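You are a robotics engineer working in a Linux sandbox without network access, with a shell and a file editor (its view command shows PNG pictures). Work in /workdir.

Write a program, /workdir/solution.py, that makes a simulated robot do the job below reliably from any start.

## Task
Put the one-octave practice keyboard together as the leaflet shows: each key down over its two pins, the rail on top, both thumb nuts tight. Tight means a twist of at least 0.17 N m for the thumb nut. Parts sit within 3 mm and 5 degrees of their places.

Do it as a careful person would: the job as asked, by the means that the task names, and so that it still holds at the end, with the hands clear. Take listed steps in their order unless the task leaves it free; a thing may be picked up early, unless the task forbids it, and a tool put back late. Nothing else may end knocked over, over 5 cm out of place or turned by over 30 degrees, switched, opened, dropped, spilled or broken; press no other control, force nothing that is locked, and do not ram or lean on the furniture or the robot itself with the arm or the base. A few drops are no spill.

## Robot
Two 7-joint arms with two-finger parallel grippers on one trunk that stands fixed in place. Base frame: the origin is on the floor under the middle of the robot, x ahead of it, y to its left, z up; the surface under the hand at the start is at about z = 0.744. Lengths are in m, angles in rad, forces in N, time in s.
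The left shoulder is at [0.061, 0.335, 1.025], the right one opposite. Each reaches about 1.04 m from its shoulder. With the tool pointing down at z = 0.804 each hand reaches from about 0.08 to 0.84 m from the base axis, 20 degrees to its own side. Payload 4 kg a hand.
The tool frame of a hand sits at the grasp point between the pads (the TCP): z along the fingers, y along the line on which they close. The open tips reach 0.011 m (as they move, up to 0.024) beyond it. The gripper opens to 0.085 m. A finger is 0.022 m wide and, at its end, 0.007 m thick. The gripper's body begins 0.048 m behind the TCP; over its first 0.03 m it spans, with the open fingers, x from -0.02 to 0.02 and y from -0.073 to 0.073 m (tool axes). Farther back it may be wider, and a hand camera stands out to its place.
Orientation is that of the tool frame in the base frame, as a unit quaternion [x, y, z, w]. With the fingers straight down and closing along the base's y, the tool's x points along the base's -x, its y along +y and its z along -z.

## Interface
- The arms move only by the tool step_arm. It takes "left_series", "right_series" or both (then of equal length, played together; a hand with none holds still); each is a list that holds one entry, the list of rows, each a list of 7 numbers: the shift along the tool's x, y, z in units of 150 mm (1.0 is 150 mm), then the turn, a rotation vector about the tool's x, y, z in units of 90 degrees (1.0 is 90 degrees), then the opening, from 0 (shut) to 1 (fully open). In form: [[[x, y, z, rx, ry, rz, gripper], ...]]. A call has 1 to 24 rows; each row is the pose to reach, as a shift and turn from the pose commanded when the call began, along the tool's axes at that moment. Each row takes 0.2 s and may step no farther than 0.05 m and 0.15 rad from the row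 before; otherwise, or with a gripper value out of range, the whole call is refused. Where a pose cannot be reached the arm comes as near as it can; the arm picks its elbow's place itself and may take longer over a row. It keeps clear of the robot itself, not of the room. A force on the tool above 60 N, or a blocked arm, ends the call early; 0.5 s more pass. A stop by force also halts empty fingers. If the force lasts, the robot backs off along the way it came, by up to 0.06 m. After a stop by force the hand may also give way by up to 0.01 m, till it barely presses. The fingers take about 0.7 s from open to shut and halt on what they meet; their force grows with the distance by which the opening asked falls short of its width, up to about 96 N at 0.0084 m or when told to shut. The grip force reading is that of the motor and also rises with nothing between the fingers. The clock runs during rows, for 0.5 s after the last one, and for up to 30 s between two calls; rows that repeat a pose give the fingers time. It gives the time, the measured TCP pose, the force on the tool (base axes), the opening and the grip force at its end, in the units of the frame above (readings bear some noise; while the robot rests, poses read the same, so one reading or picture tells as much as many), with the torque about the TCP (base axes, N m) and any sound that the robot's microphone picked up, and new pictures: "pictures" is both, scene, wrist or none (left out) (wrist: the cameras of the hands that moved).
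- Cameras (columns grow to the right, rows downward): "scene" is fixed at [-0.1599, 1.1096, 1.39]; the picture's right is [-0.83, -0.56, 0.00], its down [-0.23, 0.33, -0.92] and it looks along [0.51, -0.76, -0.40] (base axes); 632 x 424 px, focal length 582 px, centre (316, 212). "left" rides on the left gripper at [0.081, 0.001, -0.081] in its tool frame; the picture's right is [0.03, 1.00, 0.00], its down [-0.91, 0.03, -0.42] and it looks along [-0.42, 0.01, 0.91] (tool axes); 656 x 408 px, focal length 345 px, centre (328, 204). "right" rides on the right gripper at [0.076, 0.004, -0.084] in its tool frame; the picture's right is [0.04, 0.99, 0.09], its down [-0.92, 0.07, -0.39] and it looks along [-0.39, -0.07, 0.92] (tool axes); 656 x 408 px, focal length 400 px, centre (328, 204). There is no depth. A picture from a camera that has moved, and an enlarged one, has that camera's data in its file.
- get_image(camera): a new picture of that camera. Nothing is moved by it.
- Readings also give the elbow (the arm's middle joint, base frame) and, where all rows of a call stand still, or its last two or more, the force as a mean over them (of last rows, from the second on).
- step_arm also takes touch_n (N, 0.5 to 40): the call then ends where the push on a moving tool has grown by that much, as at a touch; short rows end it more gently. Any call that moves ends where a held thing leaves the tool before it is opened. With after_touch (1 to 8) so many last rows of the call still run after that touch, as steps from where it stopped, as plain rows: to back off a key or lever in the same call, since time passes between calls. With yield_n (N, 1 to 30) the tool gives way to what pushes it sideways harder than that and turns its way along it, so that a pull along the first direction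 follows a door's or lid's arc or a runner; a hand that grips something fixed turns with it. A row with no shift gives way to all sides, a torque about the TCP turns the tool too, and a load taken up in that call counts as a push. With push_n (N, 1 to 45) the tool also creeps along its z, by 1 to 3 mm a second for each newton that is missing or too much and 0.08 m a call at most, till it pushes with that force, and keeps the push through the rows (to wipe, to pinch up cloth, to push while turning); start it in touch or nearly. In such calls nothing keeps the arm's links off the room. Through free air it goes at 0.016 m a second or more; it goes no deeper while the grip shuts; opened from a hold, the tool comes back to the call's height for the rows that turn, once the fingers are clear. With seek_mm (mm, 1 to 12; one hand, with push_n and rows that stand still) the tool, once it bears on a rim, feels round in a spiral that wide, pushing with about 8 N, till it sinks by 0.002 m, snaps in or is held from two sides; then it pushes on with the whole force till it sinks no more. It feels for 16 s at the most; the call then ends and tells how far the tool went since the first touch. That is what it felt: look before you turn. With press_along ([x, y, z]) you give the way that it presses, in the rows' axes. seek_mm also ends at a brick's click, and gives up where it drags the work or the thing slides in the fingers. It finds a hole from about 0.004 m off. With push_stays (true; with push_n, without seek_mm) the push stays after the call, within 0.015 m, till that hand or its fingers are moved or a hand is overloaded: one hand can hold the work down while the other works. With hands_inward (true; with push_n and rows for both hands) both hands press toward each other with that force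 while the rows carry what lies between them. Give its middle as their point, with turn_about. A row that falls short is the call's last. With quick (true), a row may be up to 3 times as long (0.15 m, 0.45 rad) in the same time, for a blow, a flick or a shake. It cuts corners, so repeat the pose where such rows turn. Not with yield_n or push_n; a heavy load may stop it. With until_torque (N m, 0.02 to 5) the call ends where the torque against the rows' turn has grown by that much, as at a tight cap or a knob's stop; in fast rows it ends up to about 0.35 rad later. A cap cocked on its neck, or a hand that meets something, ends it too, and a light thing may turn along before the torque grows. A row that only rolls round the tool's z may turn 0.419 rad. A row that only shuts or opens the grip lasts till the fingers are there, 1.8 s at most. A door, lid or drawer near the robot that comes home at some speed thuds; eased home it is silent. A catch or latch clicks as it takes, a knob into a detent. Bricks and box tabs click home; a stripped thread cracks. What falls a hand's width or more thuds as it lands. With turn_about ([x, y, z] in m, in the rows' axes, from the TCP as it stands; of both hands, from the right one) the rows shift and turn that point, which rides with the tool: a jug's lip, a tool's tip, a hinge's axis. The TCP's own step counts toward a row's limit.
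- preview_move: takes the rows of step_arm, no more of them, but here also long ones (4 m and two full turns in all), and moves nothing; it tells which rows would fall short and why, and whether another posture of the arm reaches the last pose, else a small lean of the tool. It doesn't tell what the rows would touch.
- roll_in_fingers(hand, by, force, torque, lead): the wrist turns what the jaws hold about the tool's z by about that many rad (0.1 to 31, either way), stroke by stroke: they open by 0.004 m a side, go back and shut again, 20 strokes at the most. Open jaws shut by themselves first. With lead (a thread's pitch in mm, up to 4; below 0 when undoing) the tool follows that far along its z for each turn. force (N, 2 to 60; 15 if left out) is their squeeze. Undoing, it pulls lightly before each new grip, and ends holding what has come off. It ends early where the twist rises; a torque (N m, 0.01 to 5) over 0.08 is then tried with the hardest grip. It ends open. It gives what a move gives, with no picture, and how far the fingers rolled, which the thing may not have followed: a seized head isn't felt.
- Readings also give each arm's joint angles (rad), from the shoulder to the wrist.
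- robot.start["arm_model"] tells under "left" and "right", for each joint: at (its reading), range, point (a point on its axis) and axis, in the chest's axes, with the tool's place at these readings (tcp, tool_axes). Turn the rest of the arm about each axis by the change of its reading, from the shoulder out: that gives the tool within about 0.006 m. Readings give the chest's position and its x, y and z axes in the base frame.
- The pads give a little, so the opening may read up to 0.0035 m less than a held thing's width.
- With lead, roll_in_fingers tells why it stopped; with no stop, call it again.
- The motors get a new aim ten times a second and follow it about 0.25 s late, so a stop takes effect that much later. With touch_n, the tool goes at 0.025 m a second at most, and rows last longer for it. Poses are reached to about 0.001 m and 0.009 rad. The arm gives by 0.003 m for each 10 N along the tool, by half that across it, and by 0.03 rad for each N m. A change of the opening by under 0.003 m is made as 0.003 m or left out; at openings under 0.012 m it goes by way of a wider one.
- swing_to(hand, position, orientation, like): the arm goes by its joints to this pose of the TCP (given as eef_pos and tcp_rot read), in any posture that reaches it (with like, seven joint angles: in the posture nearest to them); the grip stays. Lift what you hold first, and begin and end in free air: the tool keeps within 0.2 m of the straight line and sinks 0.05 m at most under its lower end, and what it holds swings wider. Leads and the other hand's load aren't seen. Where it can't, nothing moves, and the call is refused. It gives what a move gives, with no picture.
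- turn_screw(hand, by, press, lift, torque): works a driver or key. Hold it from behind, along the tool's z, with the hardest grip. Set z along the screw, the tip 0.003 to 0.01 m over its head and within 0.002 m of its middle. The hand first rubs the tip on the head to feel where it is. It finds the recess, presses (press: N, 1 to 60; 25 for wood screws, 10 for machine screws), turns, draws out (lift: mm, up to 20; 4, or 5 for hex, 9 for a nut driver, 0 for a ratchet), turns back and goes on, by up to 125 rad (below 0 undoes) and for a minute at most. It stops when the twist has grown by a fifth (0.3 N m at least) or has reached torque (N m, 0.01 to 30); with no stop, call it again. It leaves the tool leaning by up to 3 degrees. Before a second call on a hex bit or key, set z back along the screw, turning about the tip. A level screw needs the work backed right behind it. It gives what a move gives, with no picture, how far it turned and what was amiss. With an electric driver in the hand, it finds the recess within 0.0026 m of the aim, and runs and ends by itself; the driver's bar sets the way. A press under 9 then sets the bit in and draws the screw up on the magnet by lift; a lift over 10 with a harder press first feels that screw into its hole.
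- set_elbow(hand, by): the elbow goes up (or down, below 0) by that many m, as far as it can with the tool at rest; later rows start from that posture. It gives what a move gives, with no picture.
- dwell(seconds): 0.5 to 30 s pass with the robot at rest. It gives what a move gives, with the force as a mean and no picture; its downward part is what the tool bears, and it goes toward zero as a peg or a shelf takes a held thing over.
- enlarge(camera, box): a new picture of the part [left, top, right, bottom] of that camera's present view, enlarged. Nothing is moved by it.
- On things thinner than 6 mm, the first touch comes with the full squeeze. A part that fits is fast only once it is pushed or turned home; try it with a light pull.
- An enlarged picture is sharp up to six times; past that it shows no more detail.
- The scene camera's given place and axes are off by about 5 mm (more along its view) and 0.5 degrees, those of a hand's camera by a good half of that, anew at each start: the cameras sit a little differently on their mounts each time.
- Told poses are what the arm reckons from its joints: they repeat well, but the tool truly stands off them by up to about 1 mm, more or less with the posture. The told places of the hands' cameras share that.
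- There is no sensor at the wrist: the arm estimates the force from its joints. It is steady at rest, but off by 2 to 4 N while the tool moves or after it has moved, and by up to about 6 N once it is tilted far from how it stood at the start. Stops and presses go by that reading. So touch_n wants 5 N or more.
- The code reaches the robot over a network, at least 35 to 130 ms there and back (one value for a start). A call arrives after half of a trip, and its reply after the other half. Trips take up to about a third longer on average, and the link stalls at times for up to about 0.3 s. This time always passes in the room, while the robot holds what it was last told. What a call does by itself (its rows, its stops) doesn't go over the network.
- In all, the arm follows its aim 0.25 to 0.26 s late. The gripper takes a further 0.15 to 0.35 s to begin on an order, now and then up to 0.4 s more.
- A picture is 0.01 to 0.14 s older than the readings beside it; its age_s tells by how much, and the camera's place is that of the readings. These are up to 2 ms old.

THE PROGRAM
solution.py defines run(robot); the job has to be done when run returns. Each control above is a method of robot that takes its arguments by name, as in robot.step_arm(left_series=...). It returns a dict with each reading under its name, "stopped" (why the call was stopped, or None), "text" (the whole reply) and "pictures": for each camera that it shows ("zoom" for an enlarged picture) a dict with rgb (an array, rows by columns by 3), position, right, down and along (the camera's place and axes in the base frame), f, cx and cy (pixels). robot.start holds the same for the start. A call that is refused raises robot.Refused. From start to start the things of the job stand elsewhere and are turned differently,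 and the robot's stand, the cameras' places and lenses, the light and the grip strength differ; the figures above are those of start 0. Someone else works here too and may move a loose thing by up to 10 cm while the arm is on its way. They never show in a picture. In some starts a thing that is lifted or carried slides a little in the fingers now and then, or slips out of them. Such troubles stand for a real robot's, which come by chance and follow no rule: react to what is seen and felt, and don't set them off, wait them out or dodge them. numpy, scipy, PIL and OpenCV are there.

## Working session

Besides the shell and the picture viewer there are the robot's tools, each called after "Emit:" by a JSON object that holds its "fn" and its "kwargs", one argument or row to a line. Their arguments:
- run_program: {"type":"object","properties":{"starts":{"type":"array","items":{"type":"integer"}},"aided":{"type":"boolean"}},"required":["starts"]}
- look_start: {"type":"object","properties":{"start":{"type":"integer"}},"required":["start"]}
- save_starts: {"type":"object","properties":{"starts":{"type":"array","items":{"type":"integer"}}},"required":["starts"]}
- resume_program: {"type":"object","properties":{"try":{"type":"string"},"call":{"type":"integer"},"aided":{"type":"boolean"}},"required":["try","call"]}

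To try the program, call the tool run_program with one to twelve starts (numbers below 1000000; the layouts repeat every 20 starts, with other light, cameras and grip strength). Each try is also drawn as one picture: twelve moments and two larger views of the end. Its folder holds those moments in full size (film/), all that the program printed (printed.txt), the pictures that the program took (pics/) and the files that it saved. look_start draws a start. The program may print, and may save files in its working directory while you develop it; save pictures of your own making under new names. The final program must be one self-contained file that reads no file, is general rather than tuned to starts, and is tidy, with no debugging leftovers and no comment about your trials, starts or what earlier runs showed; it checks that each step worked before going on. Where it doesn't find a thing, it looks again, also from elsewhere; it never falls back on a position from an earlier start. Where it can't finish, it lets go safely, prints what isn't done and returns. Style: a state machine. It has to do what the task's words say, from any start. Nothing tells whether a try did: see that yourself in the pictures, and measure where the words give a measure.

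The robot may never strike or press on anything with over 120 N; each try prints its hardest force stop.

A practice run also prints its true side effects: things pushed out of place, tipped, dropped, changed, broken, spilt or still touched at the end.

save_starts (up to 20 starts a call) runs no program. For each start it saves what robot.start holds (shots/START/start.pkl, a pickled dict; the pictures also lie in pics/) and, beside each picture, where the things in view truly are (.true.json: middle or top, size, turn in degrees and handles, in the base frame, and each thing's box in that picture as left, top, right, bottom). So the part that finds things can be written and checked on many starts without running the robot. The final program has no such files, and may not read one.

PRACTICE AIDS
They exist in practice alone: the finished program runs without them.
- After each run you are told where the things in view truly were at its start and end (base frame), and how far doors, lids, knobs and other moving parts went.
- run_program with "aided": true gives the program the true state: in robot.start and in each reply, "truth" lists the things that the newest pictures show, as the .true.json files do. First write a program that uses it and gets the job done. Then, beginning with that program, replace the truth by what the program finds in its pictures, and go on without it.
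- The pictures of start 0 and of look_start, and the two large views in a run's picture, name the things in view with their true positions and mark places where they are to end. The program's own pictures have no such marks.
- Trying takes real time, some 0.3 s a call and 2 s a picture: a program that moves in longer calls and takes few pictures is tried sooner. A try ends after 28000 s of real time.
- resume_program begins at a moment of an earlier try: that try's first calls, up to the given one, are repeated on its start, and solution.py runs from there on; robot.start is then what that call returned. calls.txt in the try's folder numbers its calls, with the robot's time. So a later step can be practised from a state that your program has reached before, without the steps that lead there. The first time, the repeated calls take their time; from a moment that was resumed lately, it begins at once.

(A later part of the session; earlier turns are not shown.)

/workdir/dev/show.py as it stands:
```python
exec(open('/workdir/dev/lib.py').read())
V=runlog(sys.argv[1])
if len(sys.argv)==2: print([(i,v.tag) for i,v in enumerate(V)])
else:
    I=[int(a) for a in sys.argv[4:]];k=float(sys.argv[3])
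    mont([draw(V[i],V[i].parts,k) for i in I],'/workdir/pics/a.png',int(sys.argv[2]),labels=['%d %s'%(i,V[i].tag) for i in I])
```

Emit:
{"fn": "run_program", "kwargs": {
  "starts": [42,25,32,33,45,52,53,22,46,34]
}}

```text
start 42: the program ran to its end; ended at 1350 s after 541 calls; force stops 0; side effects: none; picture: runs/035_start42/film.png
truly, at the start (base frame, m): keyboard frame middle [0.521, 0.029, 0.781], turned -88.0 degrees; white key middle [0.554, 0.519, 0.758], turned 99.0 degrees; white key middle [0.433, 0.273, 0.774], turned 94.0 degrees; white key middle [0.477, 0.193, 0.774], turned -85.0 degrees; white key middle [0.467, 0.229, 0.774], turned -92.0 degrees; white key middle [0.466, 0.369, 0.774], turned -86.0 degrees; white key middle [0.466, 0.408, 0.774], turned -89.0 degrees; white key middle [0.467, 0.322, 0.774], turned -92.0 degrees; black key middle [0.463, -0.09, 0.758], turned 95.0 degrees; black key middle [0.503, -0.177, 0.775], turned 97.0 degrees; black key middle [0.519, -0.354, 0.775], turned -75.0 degrees; black key middle [0.509, -0.253, 0.775], turned -85.0 degrees; black key middle [0.517, -0.313, 0.775], turned 100.0 degrees; key rail middle [0.526, -0.208, 0.768], turned 9.0 degrees; thumb nut middle [0.377, -0.416, 0.761], turned 14.0 degrees; thumb nut middle [0.632, -0.385, 0.761], turned 160.0 degrees
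truly, at the end (base frame, m): keyboard frame middle [0.521, 0.029, 0.781], turned -88.0 degrees; white key middle [0.522, 0.097, 0.783], turned -88.0 degrees; white key middle [0.523, 0.075, 0.783], turned -88.0 degrees; white key middle [0.524, 0.052, 0.783], turned -88.0 degrees; white key middle [0.525, 0.029, 0.783], turned -88.0 degrees; white key middle [0.526, 0.006, 0.783], turned -88.0 degrees; white key middle [0.526, -0.017, 0.783], turned -88.0 degrees; white key middle [0.527, -0.04, 0.783], turned -88.0 degrees; black key middle [0.549, -0.03, 0.784], turned -88.0 degrees; black key middle [0.549, -0.005, 0.784], turned -88.0 degrees; black key middle [0.547, 0.062, 0.784], turned -88.0 degrees; black key middle [0.546, 0.089, 0.784], turned -88.0 degrees; black key middle [0.548, 0.022, 0.784], turned -88.0 degrees; key rail middle [0.519, 0.028, 0.797], turned 92.0 degrees; thumb nut middle [0.516, 0.12, 0.813], turned -5.0 degrees; yellow napkin middle [0.59, 0.695, 0.761], its own corners [[0.469, 0.723, 0.75], [0.517, 0.642, 0.746], [0.66, 0.607, 0.749], [0.614, 0.756, 0.75]], 33% lying open
black key left of B, TAKE: the fingers met something on their way to the part
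black key left of B, TAKE: the fingers met something on their way to the part
black key left of B, TAKE: the fingers met something on their way to the part
black key left of B, CHECK: the part does not show in its place
right thumb nut, TAKE: the part slipped out of the fingers
DONE 15 pics 137 real 5107 cpu 184

start 25: the program ran to its end; ended at 1308 s after 478 calls; force stops 0; side effects: none; picture: runs/035_start25/film.png
truly, at the start (base frame, m): keyboard frame middle [0.478, 0.184, 0.771], turned -68.0 degrees; white key middle [0.315, 0.647, 0.748], turned -90.0 degrees; white key middle [0.42, 0.314, 0.758], turned -60.0 degrees; white key middle [0.426, 0.426, 0.763], turned 107.0 degrees; white key middle [0.399, 0.503, 0.763], turned -78.0 degrees; white key middle [0.427, 0.377, 0.763], turned -78.0 degrees; white key middle [0.39, 0.545, 0.763], turned -78.0 degrees; white key middle [0.413, 0.474, 0.763], turned 104.0 degrees; black key middle [0.469, 0.06, 0.742], turned 114.0 degrees; black key middle [0.542, 0.04, 0.764], turned 122.0 degrees; black key middle [0.53, -0.037, 0.764], turned 106.0 degrees; black key middle [0.546, -0.098, 0.764], turned 103.0 degrees; black key middle [0.546, -0.139, 0.764], turned 109.0 degrees; key rail middle [0.563, -0.189, 0.759], turned -152.0 degrees; thumb nut middle [0.677, -0.315, 0.743], turned -63.0 degrees; thumb nut middle [0.609, -0.273, 0.743], turned 131.0 degrees
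truly, at the end (base frame, m): keyboard frame middle [0.479, 0.184, 0.771], turned -68.0 degrees; white key middle [0.458, 0.246, 0.773], turned -68.0 degrees; white key middle [0.466, 0.226, 0.773], turned -68.0 degrees; white key middle [0.474, 0.205, 0.773], turned -68.0 degrees; white key middle [0.482, 0.186, 0.773], turned -68.0 degrees; white key middle [0.49, 0.165, 0.773], turned -68.0 degrees; white key middle [0.5, 0.145, 0.773], turned -68.0 degrees; white key middle [0.507, 0.124, 0.773], turned -68.0 degrees; black key middle [0.525, 0.14, 0.773], turned -68.0 degrees; black key middle [0.515, 0.163, 0.773], turned -68.0 degrees; black key middle [0.506, 0.186, 0.773], turned -68.0 degrees; black key middle [0.481, 0.246, 0.773], turned -68.0 degrees; black key middle [0.492, 0.222, 0.773], turned -68.0 degrees; key rail middle [0.478, 0.183, 0.786], turned -68.0 degrees; thumb nut middle [0.444, 0.265, 0.801], turned -77.0 degrees; white key board middle [0.409, 0.461, 0.744], turned -78.0 degrees
DONE 15 pics 113 real 5008 cpu 146

start 32: the program ran to its end; ended at 1665 s after 611 calls; force stops 0; side effects: none; picture: runs/035_start32/film.png
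truly, at the start (base frame, m): keyboard frame middle [0.511, 0.11, 0.777], turned -73.0 degrees; white key middle [0.385, 0.639, 0.753], turned -14.0 degrees; white key middle [0.428, 0.39, 0.77], turned 97.0 degrees; white key middle [0.515, 0.271, 0.77], turned 94.0 degrees; white key middle [0.436, 0.323, 0.77], turned -82.0 degrees; white key middle [0.425, 0.431, 0.77], turned -81.0 degrees; white key middle [0.437, 0.358, 0.77], turned -83.0 degrees; white key middle [0.405, 0.493, 0.77], turned 111.0 degrees; black key middle [0.554, -0.056, 0.768], turned -108.0 degrees; black key middle [0.65, -0.385, 0.756], turned 97.0 degrees; black key middle [0.572, -0.126, 0.771], turned 100.0 degrees; black key middle [0.583, -0.155, 0.771], turned 101.0 degrees; black key middle [0.596, -0.212, 0.771], turned 103.0 degrees; key rail middle [0.568, -0.258, 0.766], turned -176.0 degrees; thumb nut middle [0.526, -0.33, 0.757], turned -57.0 degrees; thumb nut middle [0.687, -0.332, 0.75], turned -72.0 degrees
truly, at the end (base frame, m): keyboard frame middle [0.511, 0.111, 0.777], turned -73.0 degrees; white key middle [0.496, 0.175, 0.779], turned -73.0 degrees; white key middle [0.502, 0.154, 0.779], turned -73.0 degrees; white key middle [0.508, 0.133, 0.779], turned -73.0 degrees; white key middle [0.515, 0.112, 0.779], turned -73.0 degrees; white key middle [0.521, 0.091, 0.779], turned -73.0 degrees; white key middle [0.528, 0.07, 0.779], turned -73.0 degrees; white key middle [0.534, 0.049, 0.779], turned -73.0 degrees; black key middle [0.545, 0.087, 0.78], turned -73.0 degrees; black key middle [0.553, 0.062, 0.78], turned -73.0 degrees; black key middle [0.519, 0.173, 0.78], turned -74.0 degrees; black key middle [0.538, 0.111, 0.78], turned -74.0 degrees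; black key middle [0.528, 0.148, 0.78], turned -74.0 degrees; key rail middle [0.509, 0.11, 0.792], turned 107.0 degrees; thumb nut middle [0.484, 0.195, 0.808], turned -171.0 degrees; white key board middle [0.432, 0.402, 0.75], turned -83.0 degrees
key D, TAKE: the part slipped out of the fingers
key A, TAKE: the part is no longer where it was
key B, CHECK: the part does not show in its place
key B, TAKE: the part slipped out of the fingers
left thumb nut, SEAT: the part does not show in the fingers
DONE 15 pics 146 real 6358 cpu 227

start 33: the program ran to its end; ended at 1469 s after 509 calls; force stops 0; side effects: none; picture: runs/035_start33/film.png
truly, at the start (base frame, m): keyboard frame middle [0.567, 0.094, 0.787], turned -82.0 degrees; white key middle [0.507, 0.589, 0.761], turned 10.0 degrees; white key middle [0.488, 0.457, 0.779], turned 93.0 degrees; white key middle [0.507, 0.351, 0.779], turned 97.0 degrees; white key middle [0.486, 0.501, 0.779], turned 93.0 degrees; white key middle [0.499, 0.303, 0.779], turned 95.0 degrees; white key middle [0.491, 0.408, 0.779], turned 93.0 degrees; white key middle [0.499, 0.268, 0.779], turned -84.0 degrees; black key middle [0.568, -0.041, 0.78], turned 104.0 degrees; black key middle [0.583, -0.11, 0.78], turned 92.0 degrees; black key middle [0.591, -0.267, 0.78], turned 104.0 degrees; black key middle [0.593, -0.193, 0.78], turned 105.0 degrees; black key middle [0.572, -0.238, 0.78], turned 104.0 degrees; key rail middle [0.572, -0.141, 0.775], turned -179.0 degrees; thumb nut middle [0.46, -0.409, 0.757], turned 23.0 degrees; thumb nut middle [0.671, -0.364, 0.757], turned 36.0 degrees
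truly, at the end (base frame, m): keyboard frame middle [0.566, 0.095, 0.787], turned -82.0 degrees; white key middle [0.561, 0.165, 0.789], turned -82.0 degrees; white key middle [0.564, 0.142, 0.789], turned -82.0 degrees; white key middle [0.566, 0.119, 0.789], turned -82.0 degrees; white key middle [0.57, 0.095, 0.789], turned -82.0 degrees; white key middle [0.572, 0.073, 0.789], turned -82.0 degrees; white key middle [0.577, 0.049, 0.789], turned -82.0 degrees; white key middle [0.58, 0.027, 0.789], turned -82.0 degrees; black key middle [0.585, 0.159, 0.79], turned -82.0 degrees; black key middle [0.602, 0.038, 0.79], turned -82.0 degrees; black key middle [0.598, 0.064, 0.79], turned -82.0 degrees; black key middle [0.594, 0.091, 0.79], turned -82.0 degrees; black key middle [0.589, 0.131, 0.79], turned -82.0 degrees; key rail middle [0.563, 0.095, 0.802], turned 98.0 degrees; thumb nut middle [0.551, 0.187, 0.819], turned 8.0 degrees; white key board middle [0.492, 0.404, 0.758], turned -87.0 degrees
black key left of E, TAKE: the fingers met something on their way to the part
DONE 15 pics 120 real 3308 cpu 180

start 45: the program ran to its end; ended at 1445 s after 534 calls; force stops 0; side effects: none; picture: runs/035_start45/film.png
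truly, at the start (base frame, m): keyboard frame middle [0.478, 0.184, 0.771], turned -68.0 degrees; white key middle [0.315, 0.647, 0.748], turned -90.0 degrees; white key middle [0.42, 0.314, 0.758], turned -60.0 degrees; white key middle [0.426, 0.426, 0.763], turned 107.0 degrees; white key middle [0.399, 0.503, 0.763], turned -78.0 degrees; white key middle [0.427, 0.377, 0.763], turned -78.0 degrees; white key middle [0.39, 0.545, 0.763], turned -78.0 degrees; white key middle [0.413, 0.474, 0.763], turned 104.0 degrees; black key middle [0.469, 0.062, 0.742], turned 111.0 degrees; black key middle [0.542, 0.04, 0.764], turned 122.0 degrees; black key middle [0.53, -0.037, 0.764], turned 106.0 degrees; black key middle [0.546, -0.098, 0.764], turned 103.0 degrees; black key middle [0.546, -0.139, 0.764], turned 109.0 degrees; key rail middle [0.563, -0.189, 0.759], turned -152.0 degrees; thumb nut middle [0.677, -0.315, 0.743], turned -63.0 degrees; thumb nut middle [0.609, -0.273, 0.743], turned 131.0 degrees
truly, at the end (base frame, m): keyboard frame middle [0.477, 0.185, 0.771], turned -68.0 degrees; white key middle [0.457, 0.247, 0.773], turned -68.0 degrees; white key middle [0.465, 0.227, 0.773], turned -68.0 degrees; white key middle [0.472, 0.206, 0.773], turned -68.0 degrees; white key middle [0.481, 0.187, 0.773], turned -68.0 degrees; white key middle [0.488, 0.166, 0.773], turned -68.0 degrees; white key middle [0.496, 0.145, 0.773], turned -68.0 degrees; white key middle [0.505, 0.125, 0.773], turned -68.0 degrees; black key middle [0.522, 0.14, 0.773], turned -68.0 degrees; black key middle [0.48, 0.247, 0.773], turned -68.0 degrees; black key middle [0.49, 0.223, 0.773], turned -68.0 degrees; black key middle [0.504, 0.187, 0.773], turned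 -68.0 degrees; black key middle [0.513, 0.164, 0.773], turned -68.0 degrees; key rail middle [0.475, 0.183, 0.786], turned -68.0 degrees; thumb nut middle [0.443, 0.265, 0.801], turned -77.0 degrees; white key board middle [0.409, 0.461, 0.744], turned -78.0 degrees
key E, CHECK: the part does not show in its place
DONE 15 pics 129 real 5062 cpu 198

start 52: the program ran to its end; ended at 1434 s after 527 calls; force stops 0; side effects: none; picture: runs/035_start52/film.png
truly, at the start (base frame, m): keyboard frame middle [0.511, 0.11, 0.777], turned -73.0 degrees; white key middle [0.384, 0.638, 0.753], turned -14.0 degrees; white key middle [0.428, 0.391, 0.77], turned 97.0 degrees; white key middle [0.515, 0.271, 0.77], turned 94.0 degrees; white key middle [0.436, 0.323, 0.77], turned -82.0 degrees; white key middle [0.425, 0.432, 0.77], turned -81.0 degrees; white key middle [0.437, 0.358, 0.77], turned -83.0 degrees; white key middle [0.405, 0.493, 0.77], turned 111.0 degrees; black key middle [0.554, -0.056, 0.768], turned -108.0 degrees; black key middle [0.65, -0.385, 0.756], turned 97.0 degrees; black key middle [0.573, -0.126, 0.771], turned 100.0 degrees; black key middle [0.583, -0.155, 0.771], turned 101.0 degrees; black key middle [0.597, -0.212, 0.771], turned 103.0 degrees; key rail middle [0.568, -0.258, 0.766], turned -176.0 degrees; thumb nut middle [0.526, -0.33, 0.757], turned -57.0 degrees; thumb nut middle [0.687, -0.332, 0.75], turned -72.0 degrees
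truly, at the end (base frame, m): keyboard frame middle [0.511, 0.11, 0.777], turned -73.0 degrees; white key middle [0.495, 0.174, 0.779], turned -73.0 degrees; white key middle [0.502, 0.153, 0.779], turned -73.0 degrees; white key middle [0.508, 0.131, 0.779], turned -73.0 degrees; white key middle [0.514, 0.111, 0.779], turned -73.0 degrees; white key middle [0.521, 0.09, 0.779], turned -73.0 degrees; white key middle [0.527, 0.068, 0.779], turned -73.0 degrees; white key middle [0.534, 0.048, 0.779], turned -73.0 degrees; black key middle [0.526, 0.146, 0.78], turned -73.0 degrees; black key middle [0.544, 0.085, 0.78], turned -73.0 degrees; black key middle [0.519, 0.172, 0.78], turned -73.0 degrees; black key middle [0.552, 0.061, 0.78], turned -73.0 degrees; black key middle [0.537, 0.11, 0.78], turned -74.0 degrees; key rail middle [0.509, 0.109, 0.792], turned 107.0 degrees; thumb nut middle [0.534, 0.025, 0.808], turned -178.0 degrees; thumb nut middle [0.484, 0.194, 0.808], turned 173.0 degrees
key F, TAKE: the part slipped out of the fingers
black key left of A, TAKE: the part slipped out of the fingers
DONE 15 pics 125 real 6147 cpu 234

start 53: the program ran to its end; ended at 1403 s after 498 calls; force stops 0; side effects: none; picture: runs/035_start53/film.png
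truly, at the start (base frame, m): keyboard frame middle [0.567, 0.094, 0.787], turned -82.0 degrees; white key middle [0.506, 0.59, 0.761], turned 12.0 degrees; white key middle [0.488, 0.457, 0.779], turned 93.0 degrees; white key middle [0.507, 0.351, 0.779], turned 97.0 degrees; white key middle [0.486, 0.501, 0.779], turned 93.0 degrees; white key middle [0.499, 0.303, 0.779], turned 95.0 degrees; white key middle [0.491, 0.408, 0.779], turned 93.0 degrees; white key middle [0.499, 0.268, 0.779], turned -84.0 degrees; black key middle [0.568, -0.041, 0.78], turned 104.0 degrees; black key middle [0.583, -0.11, 0.78], turned 92.0 degrees; black key middle [0.591, -0.267, 0.78], turned 104.0 degrees; black key middle [0.593, -0.193, 0.78], turned 105.0 degrees; black key middle [0.572, -0.238, 0.78], turned 104.0 degrees; key rail middle [0.572, -0.141, 0.775], turned -179.0 degrees; thumb nut middle [0.46, -0.409, 0.757], turned 23.0 degrees; thumb nut middle [0.671, -0.364, 0.757], turned 36.0 degrees
truly, at the end (base frame, m): keyboard frame middle [0.568, 0.094, 0.787], turned -82.0 degrees; white key middle [0.562, 0.164, 0.789], turned -82.0 degrees; white key middle [0.565, 0.141, 0.789], turned -82.0 degrees; white key middle [0.569, 0.117, 0.789], turned -82.0 degrees; white key middle [0.572, 0.095, 0.789], turned -82.0 degrees; white key middle [0.576, 0.072, 0.789], turned -82.0 degrees; white key middle [0.579, 0.049, 0.789], turned -82.0 degrees; white key middle [0.582, 0.025, 0.789], turned -82.0 degrees; black key middle [0.587, 0.158, 0.79], turned -82.0 degrees; black key middle [0.603, 0.037, 0.79], turned -82.0 degrees; black key middle [0.6, 0.064, 0.79], turned -82.0 degrees; black key middle [0.591, 0.13, 0.79], turned -82.0 degrees;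 black key middle [0.596, 0.089, 0.79], turned -82.0 degrees; key rail middle [0.566, 0.094, 0.802], turned 98.0 degrees; thumb nut middle [0.553, 0.186, 0.819], turned -4.0 degrees; white key board middle [0.492, 0.404, 0.758], turned -87.0 degrees
DONE 15 pics 119 real 3075 cpu 176

start 22: the program ran to its end; ended at 1223 s after 462 calls; force stops 0; side effects: none; picture: runs/035_start22/film.png
truly, at the start (base frame, m): keyboard frame middle [0.521, 0.029, 0.781], turned -88.0 degrees; white key middle [0.554, 0.519, 0.758], turned 99.0 degrees; white key middle [0.433, 0.273, 0.774], turned 94.0 degrees; white key middle [0.477, 0.193, 0.774], turned -85.0 degrees; white key middle [0.467, 0.229, 0.774], turned -92.0 degrees; white key middle [0.466, 0.369, 0.774], turned -86.0 degrees; white key middle [0.466, 0.408, 0.774], turned -89.0 degrees; white key middle [0.467, 0.322, 0.774], turned -92.0 degrees; black key middle [0.464, -0.105, 0.756], turned 97.0 degrees; black key middle [0.503, -0.177, 0.775], turned 97.0 degrees; black key middle [0.519, -0.354, 0.775], turned -75.0 degrees; black key middle [0.509, -0.253, 0.775], turned -85.0 degrees; black key middle [0.517, -0.313, 0.775], turned 100.0 degrees; key rail middle [0.526, -0.208, 0.768], turned 9.0 degrees; thumb nut middle [0.377, -0.416, 0.761], turned 14.0 degrees; thumb nut middle [0.632, -0.385, 0.761], turned 160.0 degrees
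truly, at the end (base frame, m): keyboard frame middle [0.519, 0.03, 0.781], turned -87.0 degrees; white key middle [0.52, 0.098, 0.783], turned -87.0 degrees; white key middle [0.521, 0.076, 0.783], turned -87.0 degrees; white key middle [0.521, 0.053, 0.783], turned -87.0 degrees; white key middle [0.523, 0.03, 0.783], turned -87.0 degrees; white key middle [0.524, 0.008, 0.783], turned -87.0 degrees; white key middle [0.526, -0.015, 0.783], turned -87.0 degrees; white key middle [0.527, -0.038, 0.783], turned -87.0 degrees; black key middle [0.549, -0.029, 0.784], turned -87.0 degrees; black key middle [0.547, -0.003, 0.784], turned -87.0 degrees; black key middle [0.542, 0.09, 0.784], turned -87.0 degrees; black key middle [0.544, 0.063, 0.784], turned -87.0 degrees; black key middle [0.546, 0.023, 0.784], turned -87.0 degrees; key rail middle [0.516, 0.029, 0.797], turned 93.0 degrees; thumb nut middle [0.512, 0.121, 0.813], turned -157.0 degrees; thumb nut middle [0.522, -0.061, 0.813], turned -34.0 degrees
DONE 15 pics 114 real 2667 cpu 222

start 46: the program ran to its end; ended at 1384 s after 472 calls; force stops 0; side effects: none; picture: runs/035_start46/film.png
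truly, at the start (base frame, m): keyboard frame middle [0.465, 0.14, 0.771], turned -81.0 degrees; white key middle [0.373, 0.429, 0.763], turned 99.0 degrees; white key middle [0.357, 0.54, 0.763], turned 108.0 degrees; white key middle [0.392, 0.286, 0.763], turned -81.0 degrees; white key middle [0.378, 0.384, 0.763], turned -84.0 degrees; white key middle [0.356, 0.503, 0.763], turned 104.0 degrees; white key middle [0.368, 0.474, 0.763], turned 103.0 degrees; white key middle [0.384, 0.332, 0.763], turned -78.0 degrees; black key middle [0.487, -0.061, 0.764], turned -72.0 degrees; black key middle [0.473, -0.099, 0.764], turned 102.0 degrees; black key middle [0.488, -0.141, 0.764], turned 113.0 degrees; black key middle [0.517, -0.173, 0.764], turned 110.0 degrees; black key middle [0.525, -0.221, 0.764], turned 107.0 degrees; key rail middle [0.528, -0.266, 0.759], turned 18.0 degrees; thumb nut middle [0.693, -0.217, 0.743], turned -64.0 degrees; thumb nut middle [0.568, -0.338, 0.747], turned -162.0 degrees
truly, at the end (base frame, m): keyboard frame middle [0.465, 0.14, 0.771], turned -81.0 degrees; white key middle [0.459, 0.206, 0.773], turned -81.0 degrees; white key middle [0.461, 0.185, 0.773], turned -81.0 degrees; white key middle [0.465, 0.163, 0.773], turned -81.0 degrees; white key middle [0.468, 0.141, 0.773], turned -81.0 degrees; white key middle [0.472, 0.119, 0.773], turned -81.0 degrees; white key middle [0.476, 0.098, 0.773], turned -81.0 degrees; white key middle [0.479, 0.076, 0.773], turned -81.0 degrees; black key middle [0.481, 0.2, 0.774], turned -81.0 degrees; black key middle [0.492, 0.137, 0.774], turned -81.0 degrees; black key middle [0.5, 0.087, 0.774], turned -81.0 degrees; black key middle [0.495, 0.112, 0.774], turned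 -81.0 degrees; black key middle [0.487, 0.175, 0.774], turned -81.0 degrees; key rail middle [0.463, 0.139, 0.786], turned 99.0 degrees; thumb nut middle [0.477, 0.053, 0.801], turned 63.0 degrees; thumb nut middle [0.45, 0.227, 0.801], turned 128.0 degrees
DONE 15 pics 113 real 5676 cpu 246

start 34: the program ran to its end; ended at 1288 s after 499 calls; force stops 0; side effects: none; picture: runs/035_start34/film.png
truly, at the start (base frame, m): keyboard frame middle [0.54, 0.053, 0.774], turned -82.0 degrees; white key middle [0.434, 0.536, 0.753], turned 91.0 degrees; white key middle [0.45, 0.463, 0.767], turned -84.0 degrees; white key middle [0.5, 0.213, 0.764], turned 88.0 degrees; white key middle [0.486, 0.405, 0.767], turned 98.0 degrees; white key middle [0.488, 0.319, 0.767], turned 95.0 degrees; white key middle [0.482, 0.36, 0.767], turned -82.0 degrees; white key middle [0.501, 0.28, 0.767], turned 93.0 degrees; black key middle [0.597, -0.079, 0.768], turned 106.0 degrees; black key middle [0.622, -0.118, 0.768], turned 104.0 degrees; black key middle [0.598, -0.167, 0.768], turned -74.0 degrees; black key middle [0.621, -0.203, 0.768], turned 112.0 degrees; black key middle [0.628, -0.3, 0.768], turned -81.0 degrees; key rail middle [0.617, -0.267, 0.763], turned -172.0 degrees; thumb nut middle [0.884, -0.324, 0.746], turned -77.0 degrees; thumb nut middle [0.678, -0.34, 0.754], turned 77.0 degrees
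truly, at the end (base frame, m): keyboard frame middle [0.541, 0.053, 0.774], turned -82.0 degrees; white key middle [0.536, 0.121, 0.776], turned -82.0 degrees; white key middle [0.538, 0.099, 0.776], turned -82.0 degrees; white key middle [0.541, 0.076, 0.776], turned -82.0 degrees; white key middle [0.545, 0.054, 0.776], turned -82.0 degrees; white key middle [0.548, 0.031, 0.776], turned -82.0 degrees; white key middle [0.552, 0.009, 0.776], turned -82.0 degrees; white key middle [0.555, -0.014, 0.776], turned -82.0 degrees; black key middle [0.558, 0.115, 0.777], turned -82.0 degrees; black key middle [0.575, -0.003, 0.777], turned -82.0 degrees; black key middle [0.573, 0.023, 0.777], turned -82.0 degrees; black key middle [0.563, 0.088, 0.777], turned -81.0 degrees; black key middle [0.569, 0.049, 0.777], turned -82.0 degrees; key rail middle [0.539, 0.053, 0.79], turned 98.0 degrees; thumb nut middle [0.526, 0.143, 0.806], turned 19.0 degrees; white key board middle [0.482, 0.36, 0.746], turned -82.0 degrees
key D, TAKE: the part slipped out of the fingers
DONE 15 pics 124 real 4797 cpu 144
```

```bash
cd /workdir; cp -r src src_v035; grep -n "SETBACK" runs/035_start42/log.txt; awk '/CHOOSE black key left of B/{f=1} /CHOOSE rail/{f=0} f' runs/035_start42/log.txt | grep -v "head pan" | cut -c1-230 | head -120
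```

```text
194: 328  648.5 SETBACK
207: 344  672.9 SETBACK
220: 361  699.1 SETBACK
248: 409  782.0 SETBACK
279: 448  850.4 SETBACK
 320  630.3 CHOOSE black key left of B [ 0.57  0.95 -0.1   1.3  -0.68] [-0.65  0.36 -0.21  1.48  0.46]
 320  630.3     plan black(457 -90 773 h5 t178 q0.92) right cost 0.28 x -81 rot [3.14 0.   0.  ] slant 0.00 open 23.1 THEN black(463 -8 906 h0 t90 q0.00) left cost 0.00 x 35 rot [0. 0. 0.] slant 0.00 open 28.1 
 320  630.3 TAKE black key left of B
 326  645.4     refine [ 1.38  0.05  0.37 -3.92 -9.06  0.53] 0.62
 326  645.4     close pic 86 black(458 -90 773 h5 t179 q0.00) sup 0.78 col 1.00
 328  648.5     step_arm stopped in row 4 (right hand): the force on the tool changed by as much as was asked; the commanded pose now l [] [[0.3792, -0.0967, 0.8062]]
 328  648.5 PRINT black key left of B, TAKE: the fingers met something on their way to the part
 328  648.5 SETBACK
 328  648.5 RECOVER black key left of B
 329  649.7 SURVEY black key left of B
 337  659.5     frame pic 89 True [-0.01  0.18 -0.1  -2.7   2.8   5.82] 0.78
 337  659.5     seated pic 89 black [0.53 0.4  0.44] [ 0.53 -0.29 -0.44] 0.44 col 0.07
 337  659.5     scan pic 89 [ 0.46 -0.09  0.77] new black(457 -90 772 h5 t178 q0.90) gone hints
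 337  659.5 CHOOSE black key left of B [-0.49  0.36  0.04  1.48  0.52] [ 0.23  0.02 -0.36  0.96 -0.67]
 337  659.5     plan black(457 -90 772 h5 t178 q0.90) right cost 0.33 x -81 rot [3.14 0.   0.  ] slant 0.00 open 23.1 THEN black(463 -8 906 h0 t90 q0.00) left cost 0.00 x 35 rot [0. 0. 0.] slant 0.00 open 28.1 
 337  659.5 TAKE black key left of B
 342  669.8     refine [ 1.53  0.08  1.75 -2.97 -6.72  0.03] 0.60
 342  669.8     close pic 91 black(459 -90 774 h5 t179 q0.00) sup 0.78 col 1.00
 344  672.9     step_arm stopped in row 4 (right hand): the force on the tool changed by as much as was asked; the commanded pose now l [] [[0.3798, -0.0965, 0.8063]]
 344  672.9 PRINT black key left of B, TAKE: the fingers met something on their way to the part
 344  672.9 SETBACK
 344  672.9 RECOVER black key left of B
 345  674.2 SURVEY black key left of B
 354  685.4     frame pic 94 True [ 0.05 -0.01  0.22  0.36  0.56 -0.02] 0.79
 354  685.4     seated pic 94 black [ 1.44  1.75 11.84] [-1.41 -1.18 -9.65] 0.46 col 0.08
 354  685.4     scan pic 94 [ 0.46 -0.09  0.77] new black(458 -90 772 h5 t178 q0.89) gone hints
 354  685.4 CHOOSE black key left of B [-0.49  0.36  0.04  1.48  0.52] [ 0.31  0.01 -0.3   0.97 -0.67]
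 354  685.4     plan black(458 -90 772 h5 t178 q0.89) right cost 0.36 x -81 rot [3.14 0.   0.  ] slant 0.00 open 23.1 THEN black(463 -8 906 h0 t90 q0.00) left cost 0.00 x 35 rot [0. 0. 0.] slant 0.00 open 28.1 
 354  685.4 TAKE black key left of B
 359  696.0     refine [ 0.82 -0.26 -0.1  -3.28  0.88 -1.45] 0.61
 359  696.0     close pic 96 black(458 -90 772 h5 t178 q0.00) sup 0.78 col 1.00
 361  699.1     step_arm stopped in row 4 (right hand): the force on the tool changed by as much as was asked; the commanded pose now l [] [[0.379, -0.0972, 0.806]]
 361  699.1 PRINT black key left of B, TAKE: the fingers met something on their way to the part
 361  699.1 SETBACK
 361  699.1 RECOVER black key left of B
 362  700.2 SURVEY black key left of B
 370  710.0     frame pic 99 True [ 0.29 -0.15  0.06  0.95 -0.78  0.67] 0.74
 370  710.0     seated pic 99 black [0.63 0.47 2.33] [-0.63  0.08 -1.94] 0.47 col 0.08
 370  710.0     scan pic 99 [ 0.46 -0.09  0.77] new black(457 -90 772 h5 t178 q0.88) gone hints
 370  710.0 CHOOSE black key left of B [-0.49  0.36  0.04  1.48  0.52] [ 0.42  0.1  -0.28  0.99 -0.77]
 370  710.0     plan black(457 -90 772 h5 t178 q0.88) right cost 0.47 x -90 rot [3.14 0.   0.  ] slant 0.00 open 23.1 THEN black(467 -8 906 h0 t90 q0.00) left cost 0.00 x 35 rot [0. 0. 0.] slant 0.00 open 28.1 
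 370  710.0 TAKE black key left of B
 375  720.4     refine [ 1.71  0.22  0.82 -4.93  2.63 -1.39] 0.53
 375  720.4     close pic 101 black(459 -90 773 h5 t178 q0.00) sup 0.77 col 1.00
 378  725.9     squeeze pic 101 12.1 0.012 28.0 [-1.1, -0.3, 0.1]
 380  728.6 HAND_OVER black key left of B [-0.49  0.36  0.04  1.48  0.52] [ 0.36  0.44 -0.35  0.83 -0.7 ]
 383  735.2     grip pic 102 [ 0.79 -0.39 -0.76  2.12 -3.22  7.58] 0.71
 388  746.1     refine [ 0.31  0.69  0.09  9.54 -0.17  3.34] 0.85
 388  746.1     close pic 104 black(467 -6 905 h-0 t91 q0.00) sup 0.81 col 1.00
 391  751.3     squeeze pic 104 12.1 0.012 28.5 [-2.5, -0.4, 1.5]
 395  761.8 SEAT black key left of B [-0.43  1.27 -0.62  1.06  1.28] [-0.72  0.36 -0.3   1.48  0.42]
 399  770.0     grip pic 105 [ 0.19 -0.16  0.2   3.72 -1.53 -1.72] 0.91
 399  770.0     frame pic 105 True [ 0.08 -0.41 -0.06 -0.07 -2.88 -2.98] 0.85
 402  773.5     grip pic 106 [ 0.24 -0.14  0.27  2.99 -2.25 -1.34] 0.91
 402  773.5     frame pic 106 True [-0.08  0.06  0.2  -0.33  0.22 -0.07] 0.87
 405  776.6     grip pic 107 [  0.24   0.27   0.33 -16.17  -3.1   -2.7 ] 0.89
 406  777.9     lower True [-0.32 -0.64  8.54 17.78  0.53  4.15] [-0.4, 0.8, 0.3]
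 408  781.3 CHECK black key left of B
 409  782.0     frame pic 108 True [ 0.06  0.16  0.16  1.08  0.12 -0.29] 0.87
 409  782.0     seated pic 108 black [0.49 0.21 1.89] [0.49 0.14 1.52] 0.77 col 1.00
 409  782.0 PRINT black key left of B, CHECK: the part does not show in its place
 409  782.0 SETBACK
 409  782.0 RECOVER black key left of B
 409  782.0 SURVEY black key left of B
 416  799.4     frame pic 111 True [-0.51 -0.19 -0.19 -0.71  1.55  1.97] 0.71
 416  799.4     seated pic 111 black [0.37 0.16 0.87] [-0.37  0.09  0.55] 0.81 col 1.00
 416  799.4     scan pic 111 [ 0.58 -0.03  0.81] new black(543 -30 771 h2 t0 q0.00) gone hints
 416  799.4 CHOOSE black key left of B [-0.33  0.35  0.28  1.48  0.59] [ 0.17  0.37 -0.53  1.07 -0.77]
```

```bash
cd /workdir && python dev/show.py 035_start42 2 1.0 85 86 100 101; sed -n 325,331p runs/035_start42/calls.txt | cut -c1-400; sed -n 374,379p runs/035_start42/calls.txt | cut -c1-400
```

```text
325 644.7 s step_arm
326 645.4 s step_arm
327 647.1 s step_arm
328 648.5 s step_arm
329 649.7 s step_arm
330 650.9 s step_arm
331 651.8 s step_arm
374 719.6 s step_arm
375 720.4 s step_arm
376 722.1 s step_arm
377 723.7 s step_arm
378 725.9 s step_arm
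379 727.9 s step_arm
```

View /workdir/pics/a.png

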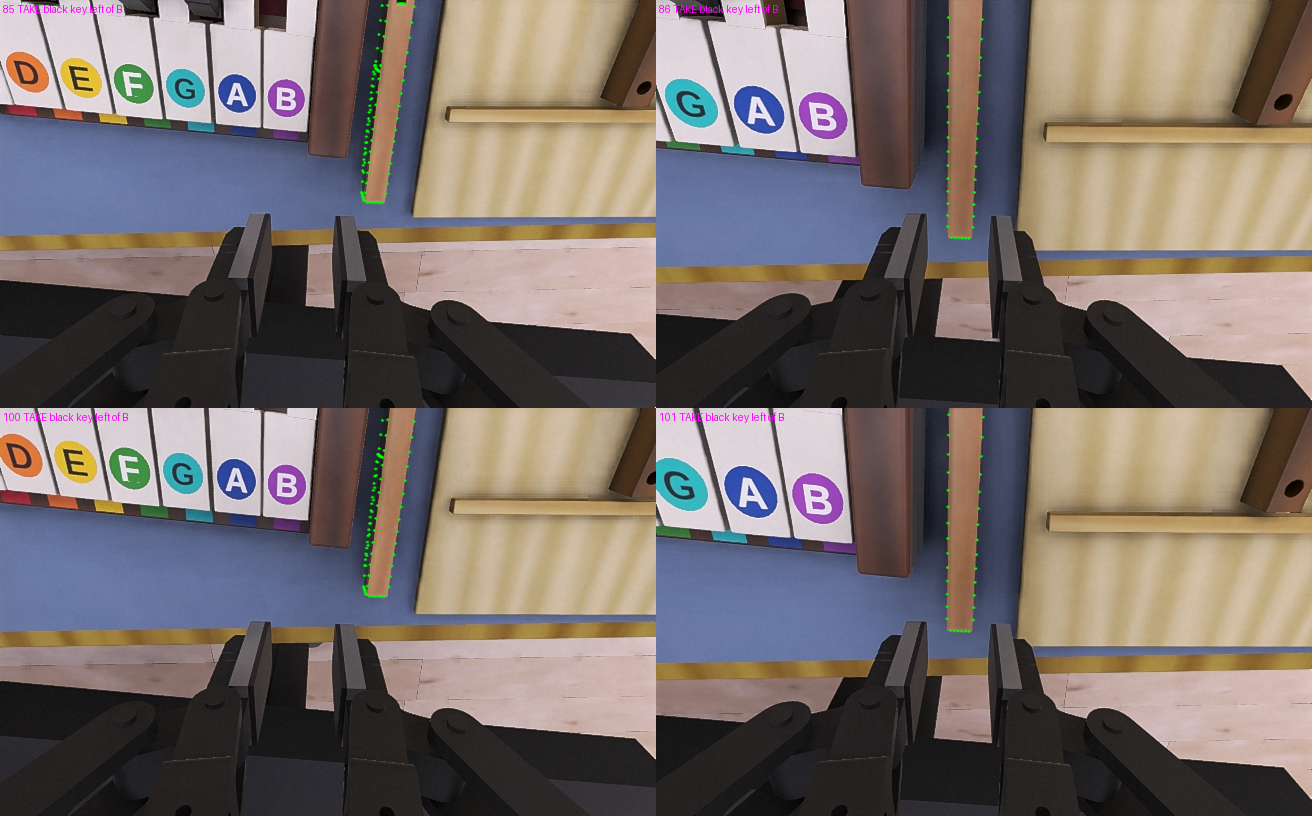

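```bash
cd /workdir; awk '/CHOOSE left thumb nut/{f=1} /HOLD_FRAME left/{f=0} f' runs/035_start32/log.txt | grep -v "head pan" | cut -c1-210 | head -60; echo ------; awk '/CHOOSE key A/{f=1} /CHOOSE black key left of A/{f=0} f' runs/035_start32/log.txt | grep -v "head pan" | cut -c1-210 | head -24; echo -----; awk '/CHOOSE key B/{f=1} /CHOOSE black key left of B/{f=0} f' runs/035_start32/log.txt | grep -v "head pan" | cut -c1-210 | head -70
```

```text
 542 1320.8 CHOOSE left thumb nut [0.08 0.6  0.11 0.79 0.14] [ 0.75  0.8   0.24  1.11 -1.44]
 542 1320.8     plan nut(687 -333 743 h0 t0 q0.79) right cost 0.00 x 0 rot [0. 0. 0.] slant 0.00 open 33.9  
 542 1320.8 TAKE left thumb nut
 548 1333.4     refine [ 0.43  0.23 -0.02  0.   -0.01  1.3 ] 0.81
 548 1333.4     close pic 134 nut(687 -333 743 h0 t0 q0.00) sup 0.86 col 1.00
 551 1339.9     squeeze pic 134 22.9 0.0215 32.8 [-0.1, 0.3, 2.6]
 553 1342.7 SEAT left thumb nut [-0.32  0.36  0.31  1.48  0.62] [0.   0.91 0.02 1.22 0.01]
 556 1348.7 PRINT left thumb nut, SEAT: the part does not show in the fingers
 556 1348.7 SETBACK
 556 1348.7 RECOVER left thumb nut
 556 1348.7 SET_DOWN left thumb nut [-0.32  0.36  0.31  1.48  0.62] [ 0.92  1.04  0.09  1.37 -1.09]
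 559 1359.0     step_arm stopped in row 20 (right hand): the force on the tool changed by as much as was asked; the commanded pose now  [] [[0.6893, -0.3323, 0.7753]]
 561 1361.9 SETBACK
 561 1361.9 RECOVER left thumb nut
 562 1363.1 SURVEY left thumb nut
 570 1372.6     scan pic 138 [ 0.69 -0.33  0.77] new nut(687 -332 744 h0 t0 q0.78) gone hints
 570 1372.6 CHOOSE left thumb nut [-0.32  0.36  0.31  1.48  0.62] [-0.26  0.57 -0.12  1.15  0.48]
 570 1372.6     plan nut(687 -332 744 h0 t0 q0.78) right cost 0.11 x 0 rot [0. 0. 0.] slant 0.00 open 33.9  
 570 1372.6 TAKE left thumb nut
 575 1386.2     refine [ 0.39 -0.13 -1.23  0.    0.02 -2.18] 0.86
 575 1386.2     close pic 140 nut(688 -332 743 h-0 t0 q0.00) sup 0.86 col 1.00
 578 1392.5     squeeze pic 140 22.9 0.0215 32.8 [0.6, 0.2, 1.3]
 580 1395.3 SEAT left thumb nut [-0.32  0.36  0.31  1.48  0.62] [-0.    0.9   0.02  1.21  0.02]
 582 1400.5     grip pic 141 [-0.72  0.01 -0.    1.02 -0.16 -0.  ] 0.82
 582 1400.5     frame pic 141 True [ 0.15 -0.64  0.5   0.57 -0.06 -1.64] 0.79
 585 1403.8     grip pic 142 [-0.85  0.02 -0.03  0.55 -3.26 -0.  ] 0.82
 585 1403.8     frame pic 142 True [ 0.26 -0.09  0.15 -0.02 -0.02  1.85] 0.80
 587 1405.9     lower True [-0.15  0.23  1.38 -0.73 -4.66 -2.3 ] [1.5, 2.3, 2.4]
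 589 1409.5 CHECK left thumb nut
 590 1410.2     frame pic 143 True [-0.21 -0.14 -0.06  0.23  0.04  1.39] 0.79
 590 1410.2     seated pic 143 nut [0.25 0.01 1.41] [0.25 0.01 1.4 ] 0.84 col 1.00
------
 293  605.9 CHOOSE key A [-0.41  0.35  0.16  1.48  0.57] [ 0.56  1.1  -0.55  1.42 -0.63]
 293  605.9     plan A(453 358 758 h7 t1 q0.78) left cost 0.00 x 35 rot [0. 0. 0.] slant 0.00 open 22.7  
 293  605.9 TAKE key A
 299  619.1     refine [-0.63 -0.64 -0.49  1.44  2.48  4.85] 0.05
 299  619.1 PRINT key A, TAKE: the part is no longer where it was
 299  619.1 SETBACK
 299  619.1 RECOVER key A
 300  620.9 SURVEY key A
 308  631.8     scan pic 76 [0.45 0.36 0.76] new A(457 326 774 h7 t180 q0.83) gone hints black(526 125 796 h25 t57 q0.55)
 308  631.8 CHOOSE key A [ 0.06 -0.2   0.35  0.91 -0.04] [-0.89  0.41 -0.58  1.49  0.33]
 308  631.8     plan A(457 326 774 h7 t180 q0.83) left cost 0.09 x -62 rot [3.14 0.   0.  ] slant 0.00 open 22.7 THEN A(454 8 902 h0 t90 q0.00) right cost 0.00 x 35 rot [0. 0. 0.] slant 0.00 open 27.7 
 308  631.8 TAKE key A
 313  668.8     refine [  0.57   0.55  -0.14 -15.4   -2.35   1.11] 0.80
 313  668.8     close pic 78 A(458 327 774 h7 t179 q0.00) sup 0.86 col 1.00
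 316  674.2     squeeze pic 78 11.7 0.0116 24.9 [0.1, -1.7, 1.7]
 318  676.9 HAND_OVER key A [ 0.11  0.32  0.12  0.72 -0.05] [-0.89  0.41 -0.58  1.49  0.33]
 321  682.0     grip pic 79 [-0.61  0.58 -0.66  1.33 -8.24 -3.68] 0.82
 326  691.1     refine [ 0.11 -0.19  0.35  1.93  1.35 -5.82] 0.88
 326  691.1     close pic 81 A(454 8 903 h1 t91 q0.00) sup 0.84 col 1.00
 329  696.2     squeeze pic 81 11.7 0.0116 25.1 [-2.0, 0.4, 0.8]
 333  706.1 SEAT key A [-0.35  0.35  0.25  1.48  0.59] [-0.69  1.62 -1.16  0.56  0.82]
 337  716.4     grip pic 82 [ 1.19  0.08  1.6  -3.03 68.46  0.21] 0.84
 337  716.4     frame pic 82 True [ 0.06 -0.08  0.07 -0.16 -0.8  -0.3 ] 0.84
 340  720.4     grip pic 83 [ 1.2   0.06  1.6  -2.97 68.75  0.52] 0.88
-----
 371  762.5 CHOOSE key B [-0.35  0.35  0.25  1.48  0.59] [ 0.59  1.04 -0.31  1.37 -0.51]
 371  762.5     plan B(388 492 758 h-159 t1 q0.78) left cost 0.00 x 35 rot [0. 0. 0.] slant 0.00 open 22.7  
 371  762.5 TAKE key B
 378  780.2     refine [ -0.15  -0.74  -0.47 -14.7   -4.92  -0.32] 0.88
 378  780.2     close pic 93 B(388 491 757 h-159 t0 q0.00) sup 0.93 col 1.00
 381  785.5     squeeze pic 93 11.7 0.0116 24.7 [-0.7, 0.0, 1.3]
 383  788.1 SEAT key B [ 0.26  0.45  0.98  0.78 -2.44] [-0.62  0.36 -0.16  1.48  0.48]
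 387  796.8     grip pic 94 [ 1.18 -0.54  0.74  5.89 26.6  -0.39] 0.93
 387  796.8     frame pic 94 True [-0.04  0.74 -0.11  0.07 -0.8  -0.31] 0.82
 390  800.5     grip pic 95 [ 1.19 -0.57  0.81  9.59 25.6  -0.92] 0.90
 390  800.5     frame pic 95 True [-0.03  0.43 -0.15  0.45  0.37 -0.99] 0.82
 393  803.6     grip pic 96 [ 1.15 -0.33  0.69 -1.29 27.42  0.48] 0.91
 394  804.9     lower True [ 0.11 -0.07  9.63 13.79  1.78 -2.08] [-0.1, 0.5, 1.2]
 396  808.5 CHECK key B
 397  809.3     frame pic 97 True [ 0.05 -0.19 -0.17 -0.69 -0.99 -0.09] 0.78
 397  809.3     seated pic 97 B [0.32 0.38 8.4 ] [-0.28 -0.17  5.6 ] 0.72 col 1.00
 397  809.3 PRESS key B
 399  814.7     step_arm stopped in row 13 (left hand): the force on the tool changed by as much as was asked; the commanded pose now l [] [[0.5847, 0.0588, 0.809]]
 401  818.3 CHECK key B
 402  819.1     frame pic 98 True [ 0.12 -0.05 -0.19  0.22  0.2   0.14] 0.73
 402  819.1     seated pic 98 B [0.34 0.26 8.53] [-0.29 -0.08  5.61] 0.71 col 1.00
 402  819.1 PRESS key B
 404  824.8     step_arm stopped in row 14 (left hand): the force on the tool changed by as much as was asked; the commanded pose now l [] [[0.5838, 0.0589, 0.809]]
 406  828.4 CHECK key B
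 407  829.2     frame pic 99 True [-0.12  0.06  0.24  0.28  0.03 -0.29] 0.73
 407  829.2     seated pic 99 B [0.3  0.22 8.78] [-0.25 -0.03  5.68] 0.76 col 1.00
 407  829.2 PRINT key B, CHECK: the part does not show in its place
 407  829.2 SETBACK
 407  829.2 RECOVER key B
 407  829.2 SURVEY key B
 413  837.2     frame pic 102 True [-0.11 -0.44 -0.   -1.33  2.8   1.18] 0.64
 413  837.2     seated pic 102 B [0.86 0.47 9.71] [-0.77  0.31  5.61] 0.78 col 1.00
 413  837.2     scan pic 102 [0.58 0.06 0.81] new B(549 48 772 h17 t2 q0.82) gone hints
 413  837.2 CHOOSE key B [ 0.7   0.22  0.17  1.02 -0.92] [-0.62  0.36 -0.16  1.48  0.48]
 413  837.2     plan B(549 48 772 h17 t2 q0.82) left cost 2.51 x -129 rot [0. 0. 0.] slant 0.00 open 31.9  
 413  837.2 TAKE key B
 418  855.4     refine [1.01 0.46 0.1  8.   1.2  2.59] 0.81
 418  855.4     close pic 104 B(550 49 772 h17 t3 q0.00) sup 0.71 col 1.00
 421  860.6     squeeze pic 104 20.9 0.0208 33.1 [-0.1, -0.6, 1.7]
 422  862.1     step_arm stopped in row 5 (left hand): the held thing left the tool; the commanded pose is now the measured one [] [[0.4263, 0.0157, 0.8766]]
 422  862.1 PRINT key B, TAKE: the part slipped out of the fingers
 422  862.1 SETBACK
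 422  862.1 RECOVER key B
 422  862.1 SURVEY key B
 429  878.8     frame pic 107 True [ 0.68 -0.73  0.76  0.74  0.01 -1.71] 0.70
 429  878.8     seated pic 107 B [0.33 0.15 1.57] [-0.33  0.09  1.39] 0.34 col 0.23
 429  878.8     scan pic 107 [0.43 0.02 0.88] new B(550 47 793 h26 t18 q0.76) gone hints B(523 146 811 h17 t116 q0.45)
 429  878.8 CHOOSE key B [-0.35  0.35  0.26  1.48  0.59] [ 0.08  0.18 -0.69  0.96 -0.59]
 429  878.8     plan B(550 47 793 h26 t18 q0.76) left cost 0.15 x 35 rot [0. 0. 0.] slant 0.00 open 22.7  
 429  878.8 TAKE key B
 435  920.3     refine [ -0.47   0.85   0.31  -7.13 -11.37   0.51] 0.83
 435  920.3     close pic 109 B(549 48 793 h26 t19 q0.00) sup 0.91 col 1.00
 438  925.7     squeeze pic 109 11.7 0.0116 22.8 [-0.5, 0.0, 1.6]
 440  927.9 SEAT key B [ 0.39  0.66  0.09  0.72 -0.45] [-0.69  0.37 -0.26  1.48  0.44]
 442  930.3     grip pic 110 [-0.57 -0.52  0.55  6.08  3.22 -2.37] 0.88
 442  930.3     frame pic 110 True [-0.81  1.24 -0.72  0.66 -2.31  0.62] 0.74
 445  934.1     grip pic 111 [-0.59 -0.54  0.5  10.07  3.96 -3.21] 0.87
 445  934.1     frame pic 111 True [-0.01  0.1   0.31  0.12  0.42  0.65] 0.82
 448  937.2     grip pic 112 [-0.6  -0.42  0.47  6.31  4.34 -1.43] 0.91
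 449  938.4     lower True [-0.29 -0.19  9.93  6.74  2.3   1.47] [-1.0, -0.6, 1.5]
 451  941.7 CHECK key B
 452  942.5     frame pic 113 True [ 0.26 -0.1  -0.24 -0.75 -0.65 -1.68] 0.74
 452  942.5     seated pic 113 B [0.2  0.41 0.94] [-0.2   0.2   0.61] 0.81 col 1.00
```

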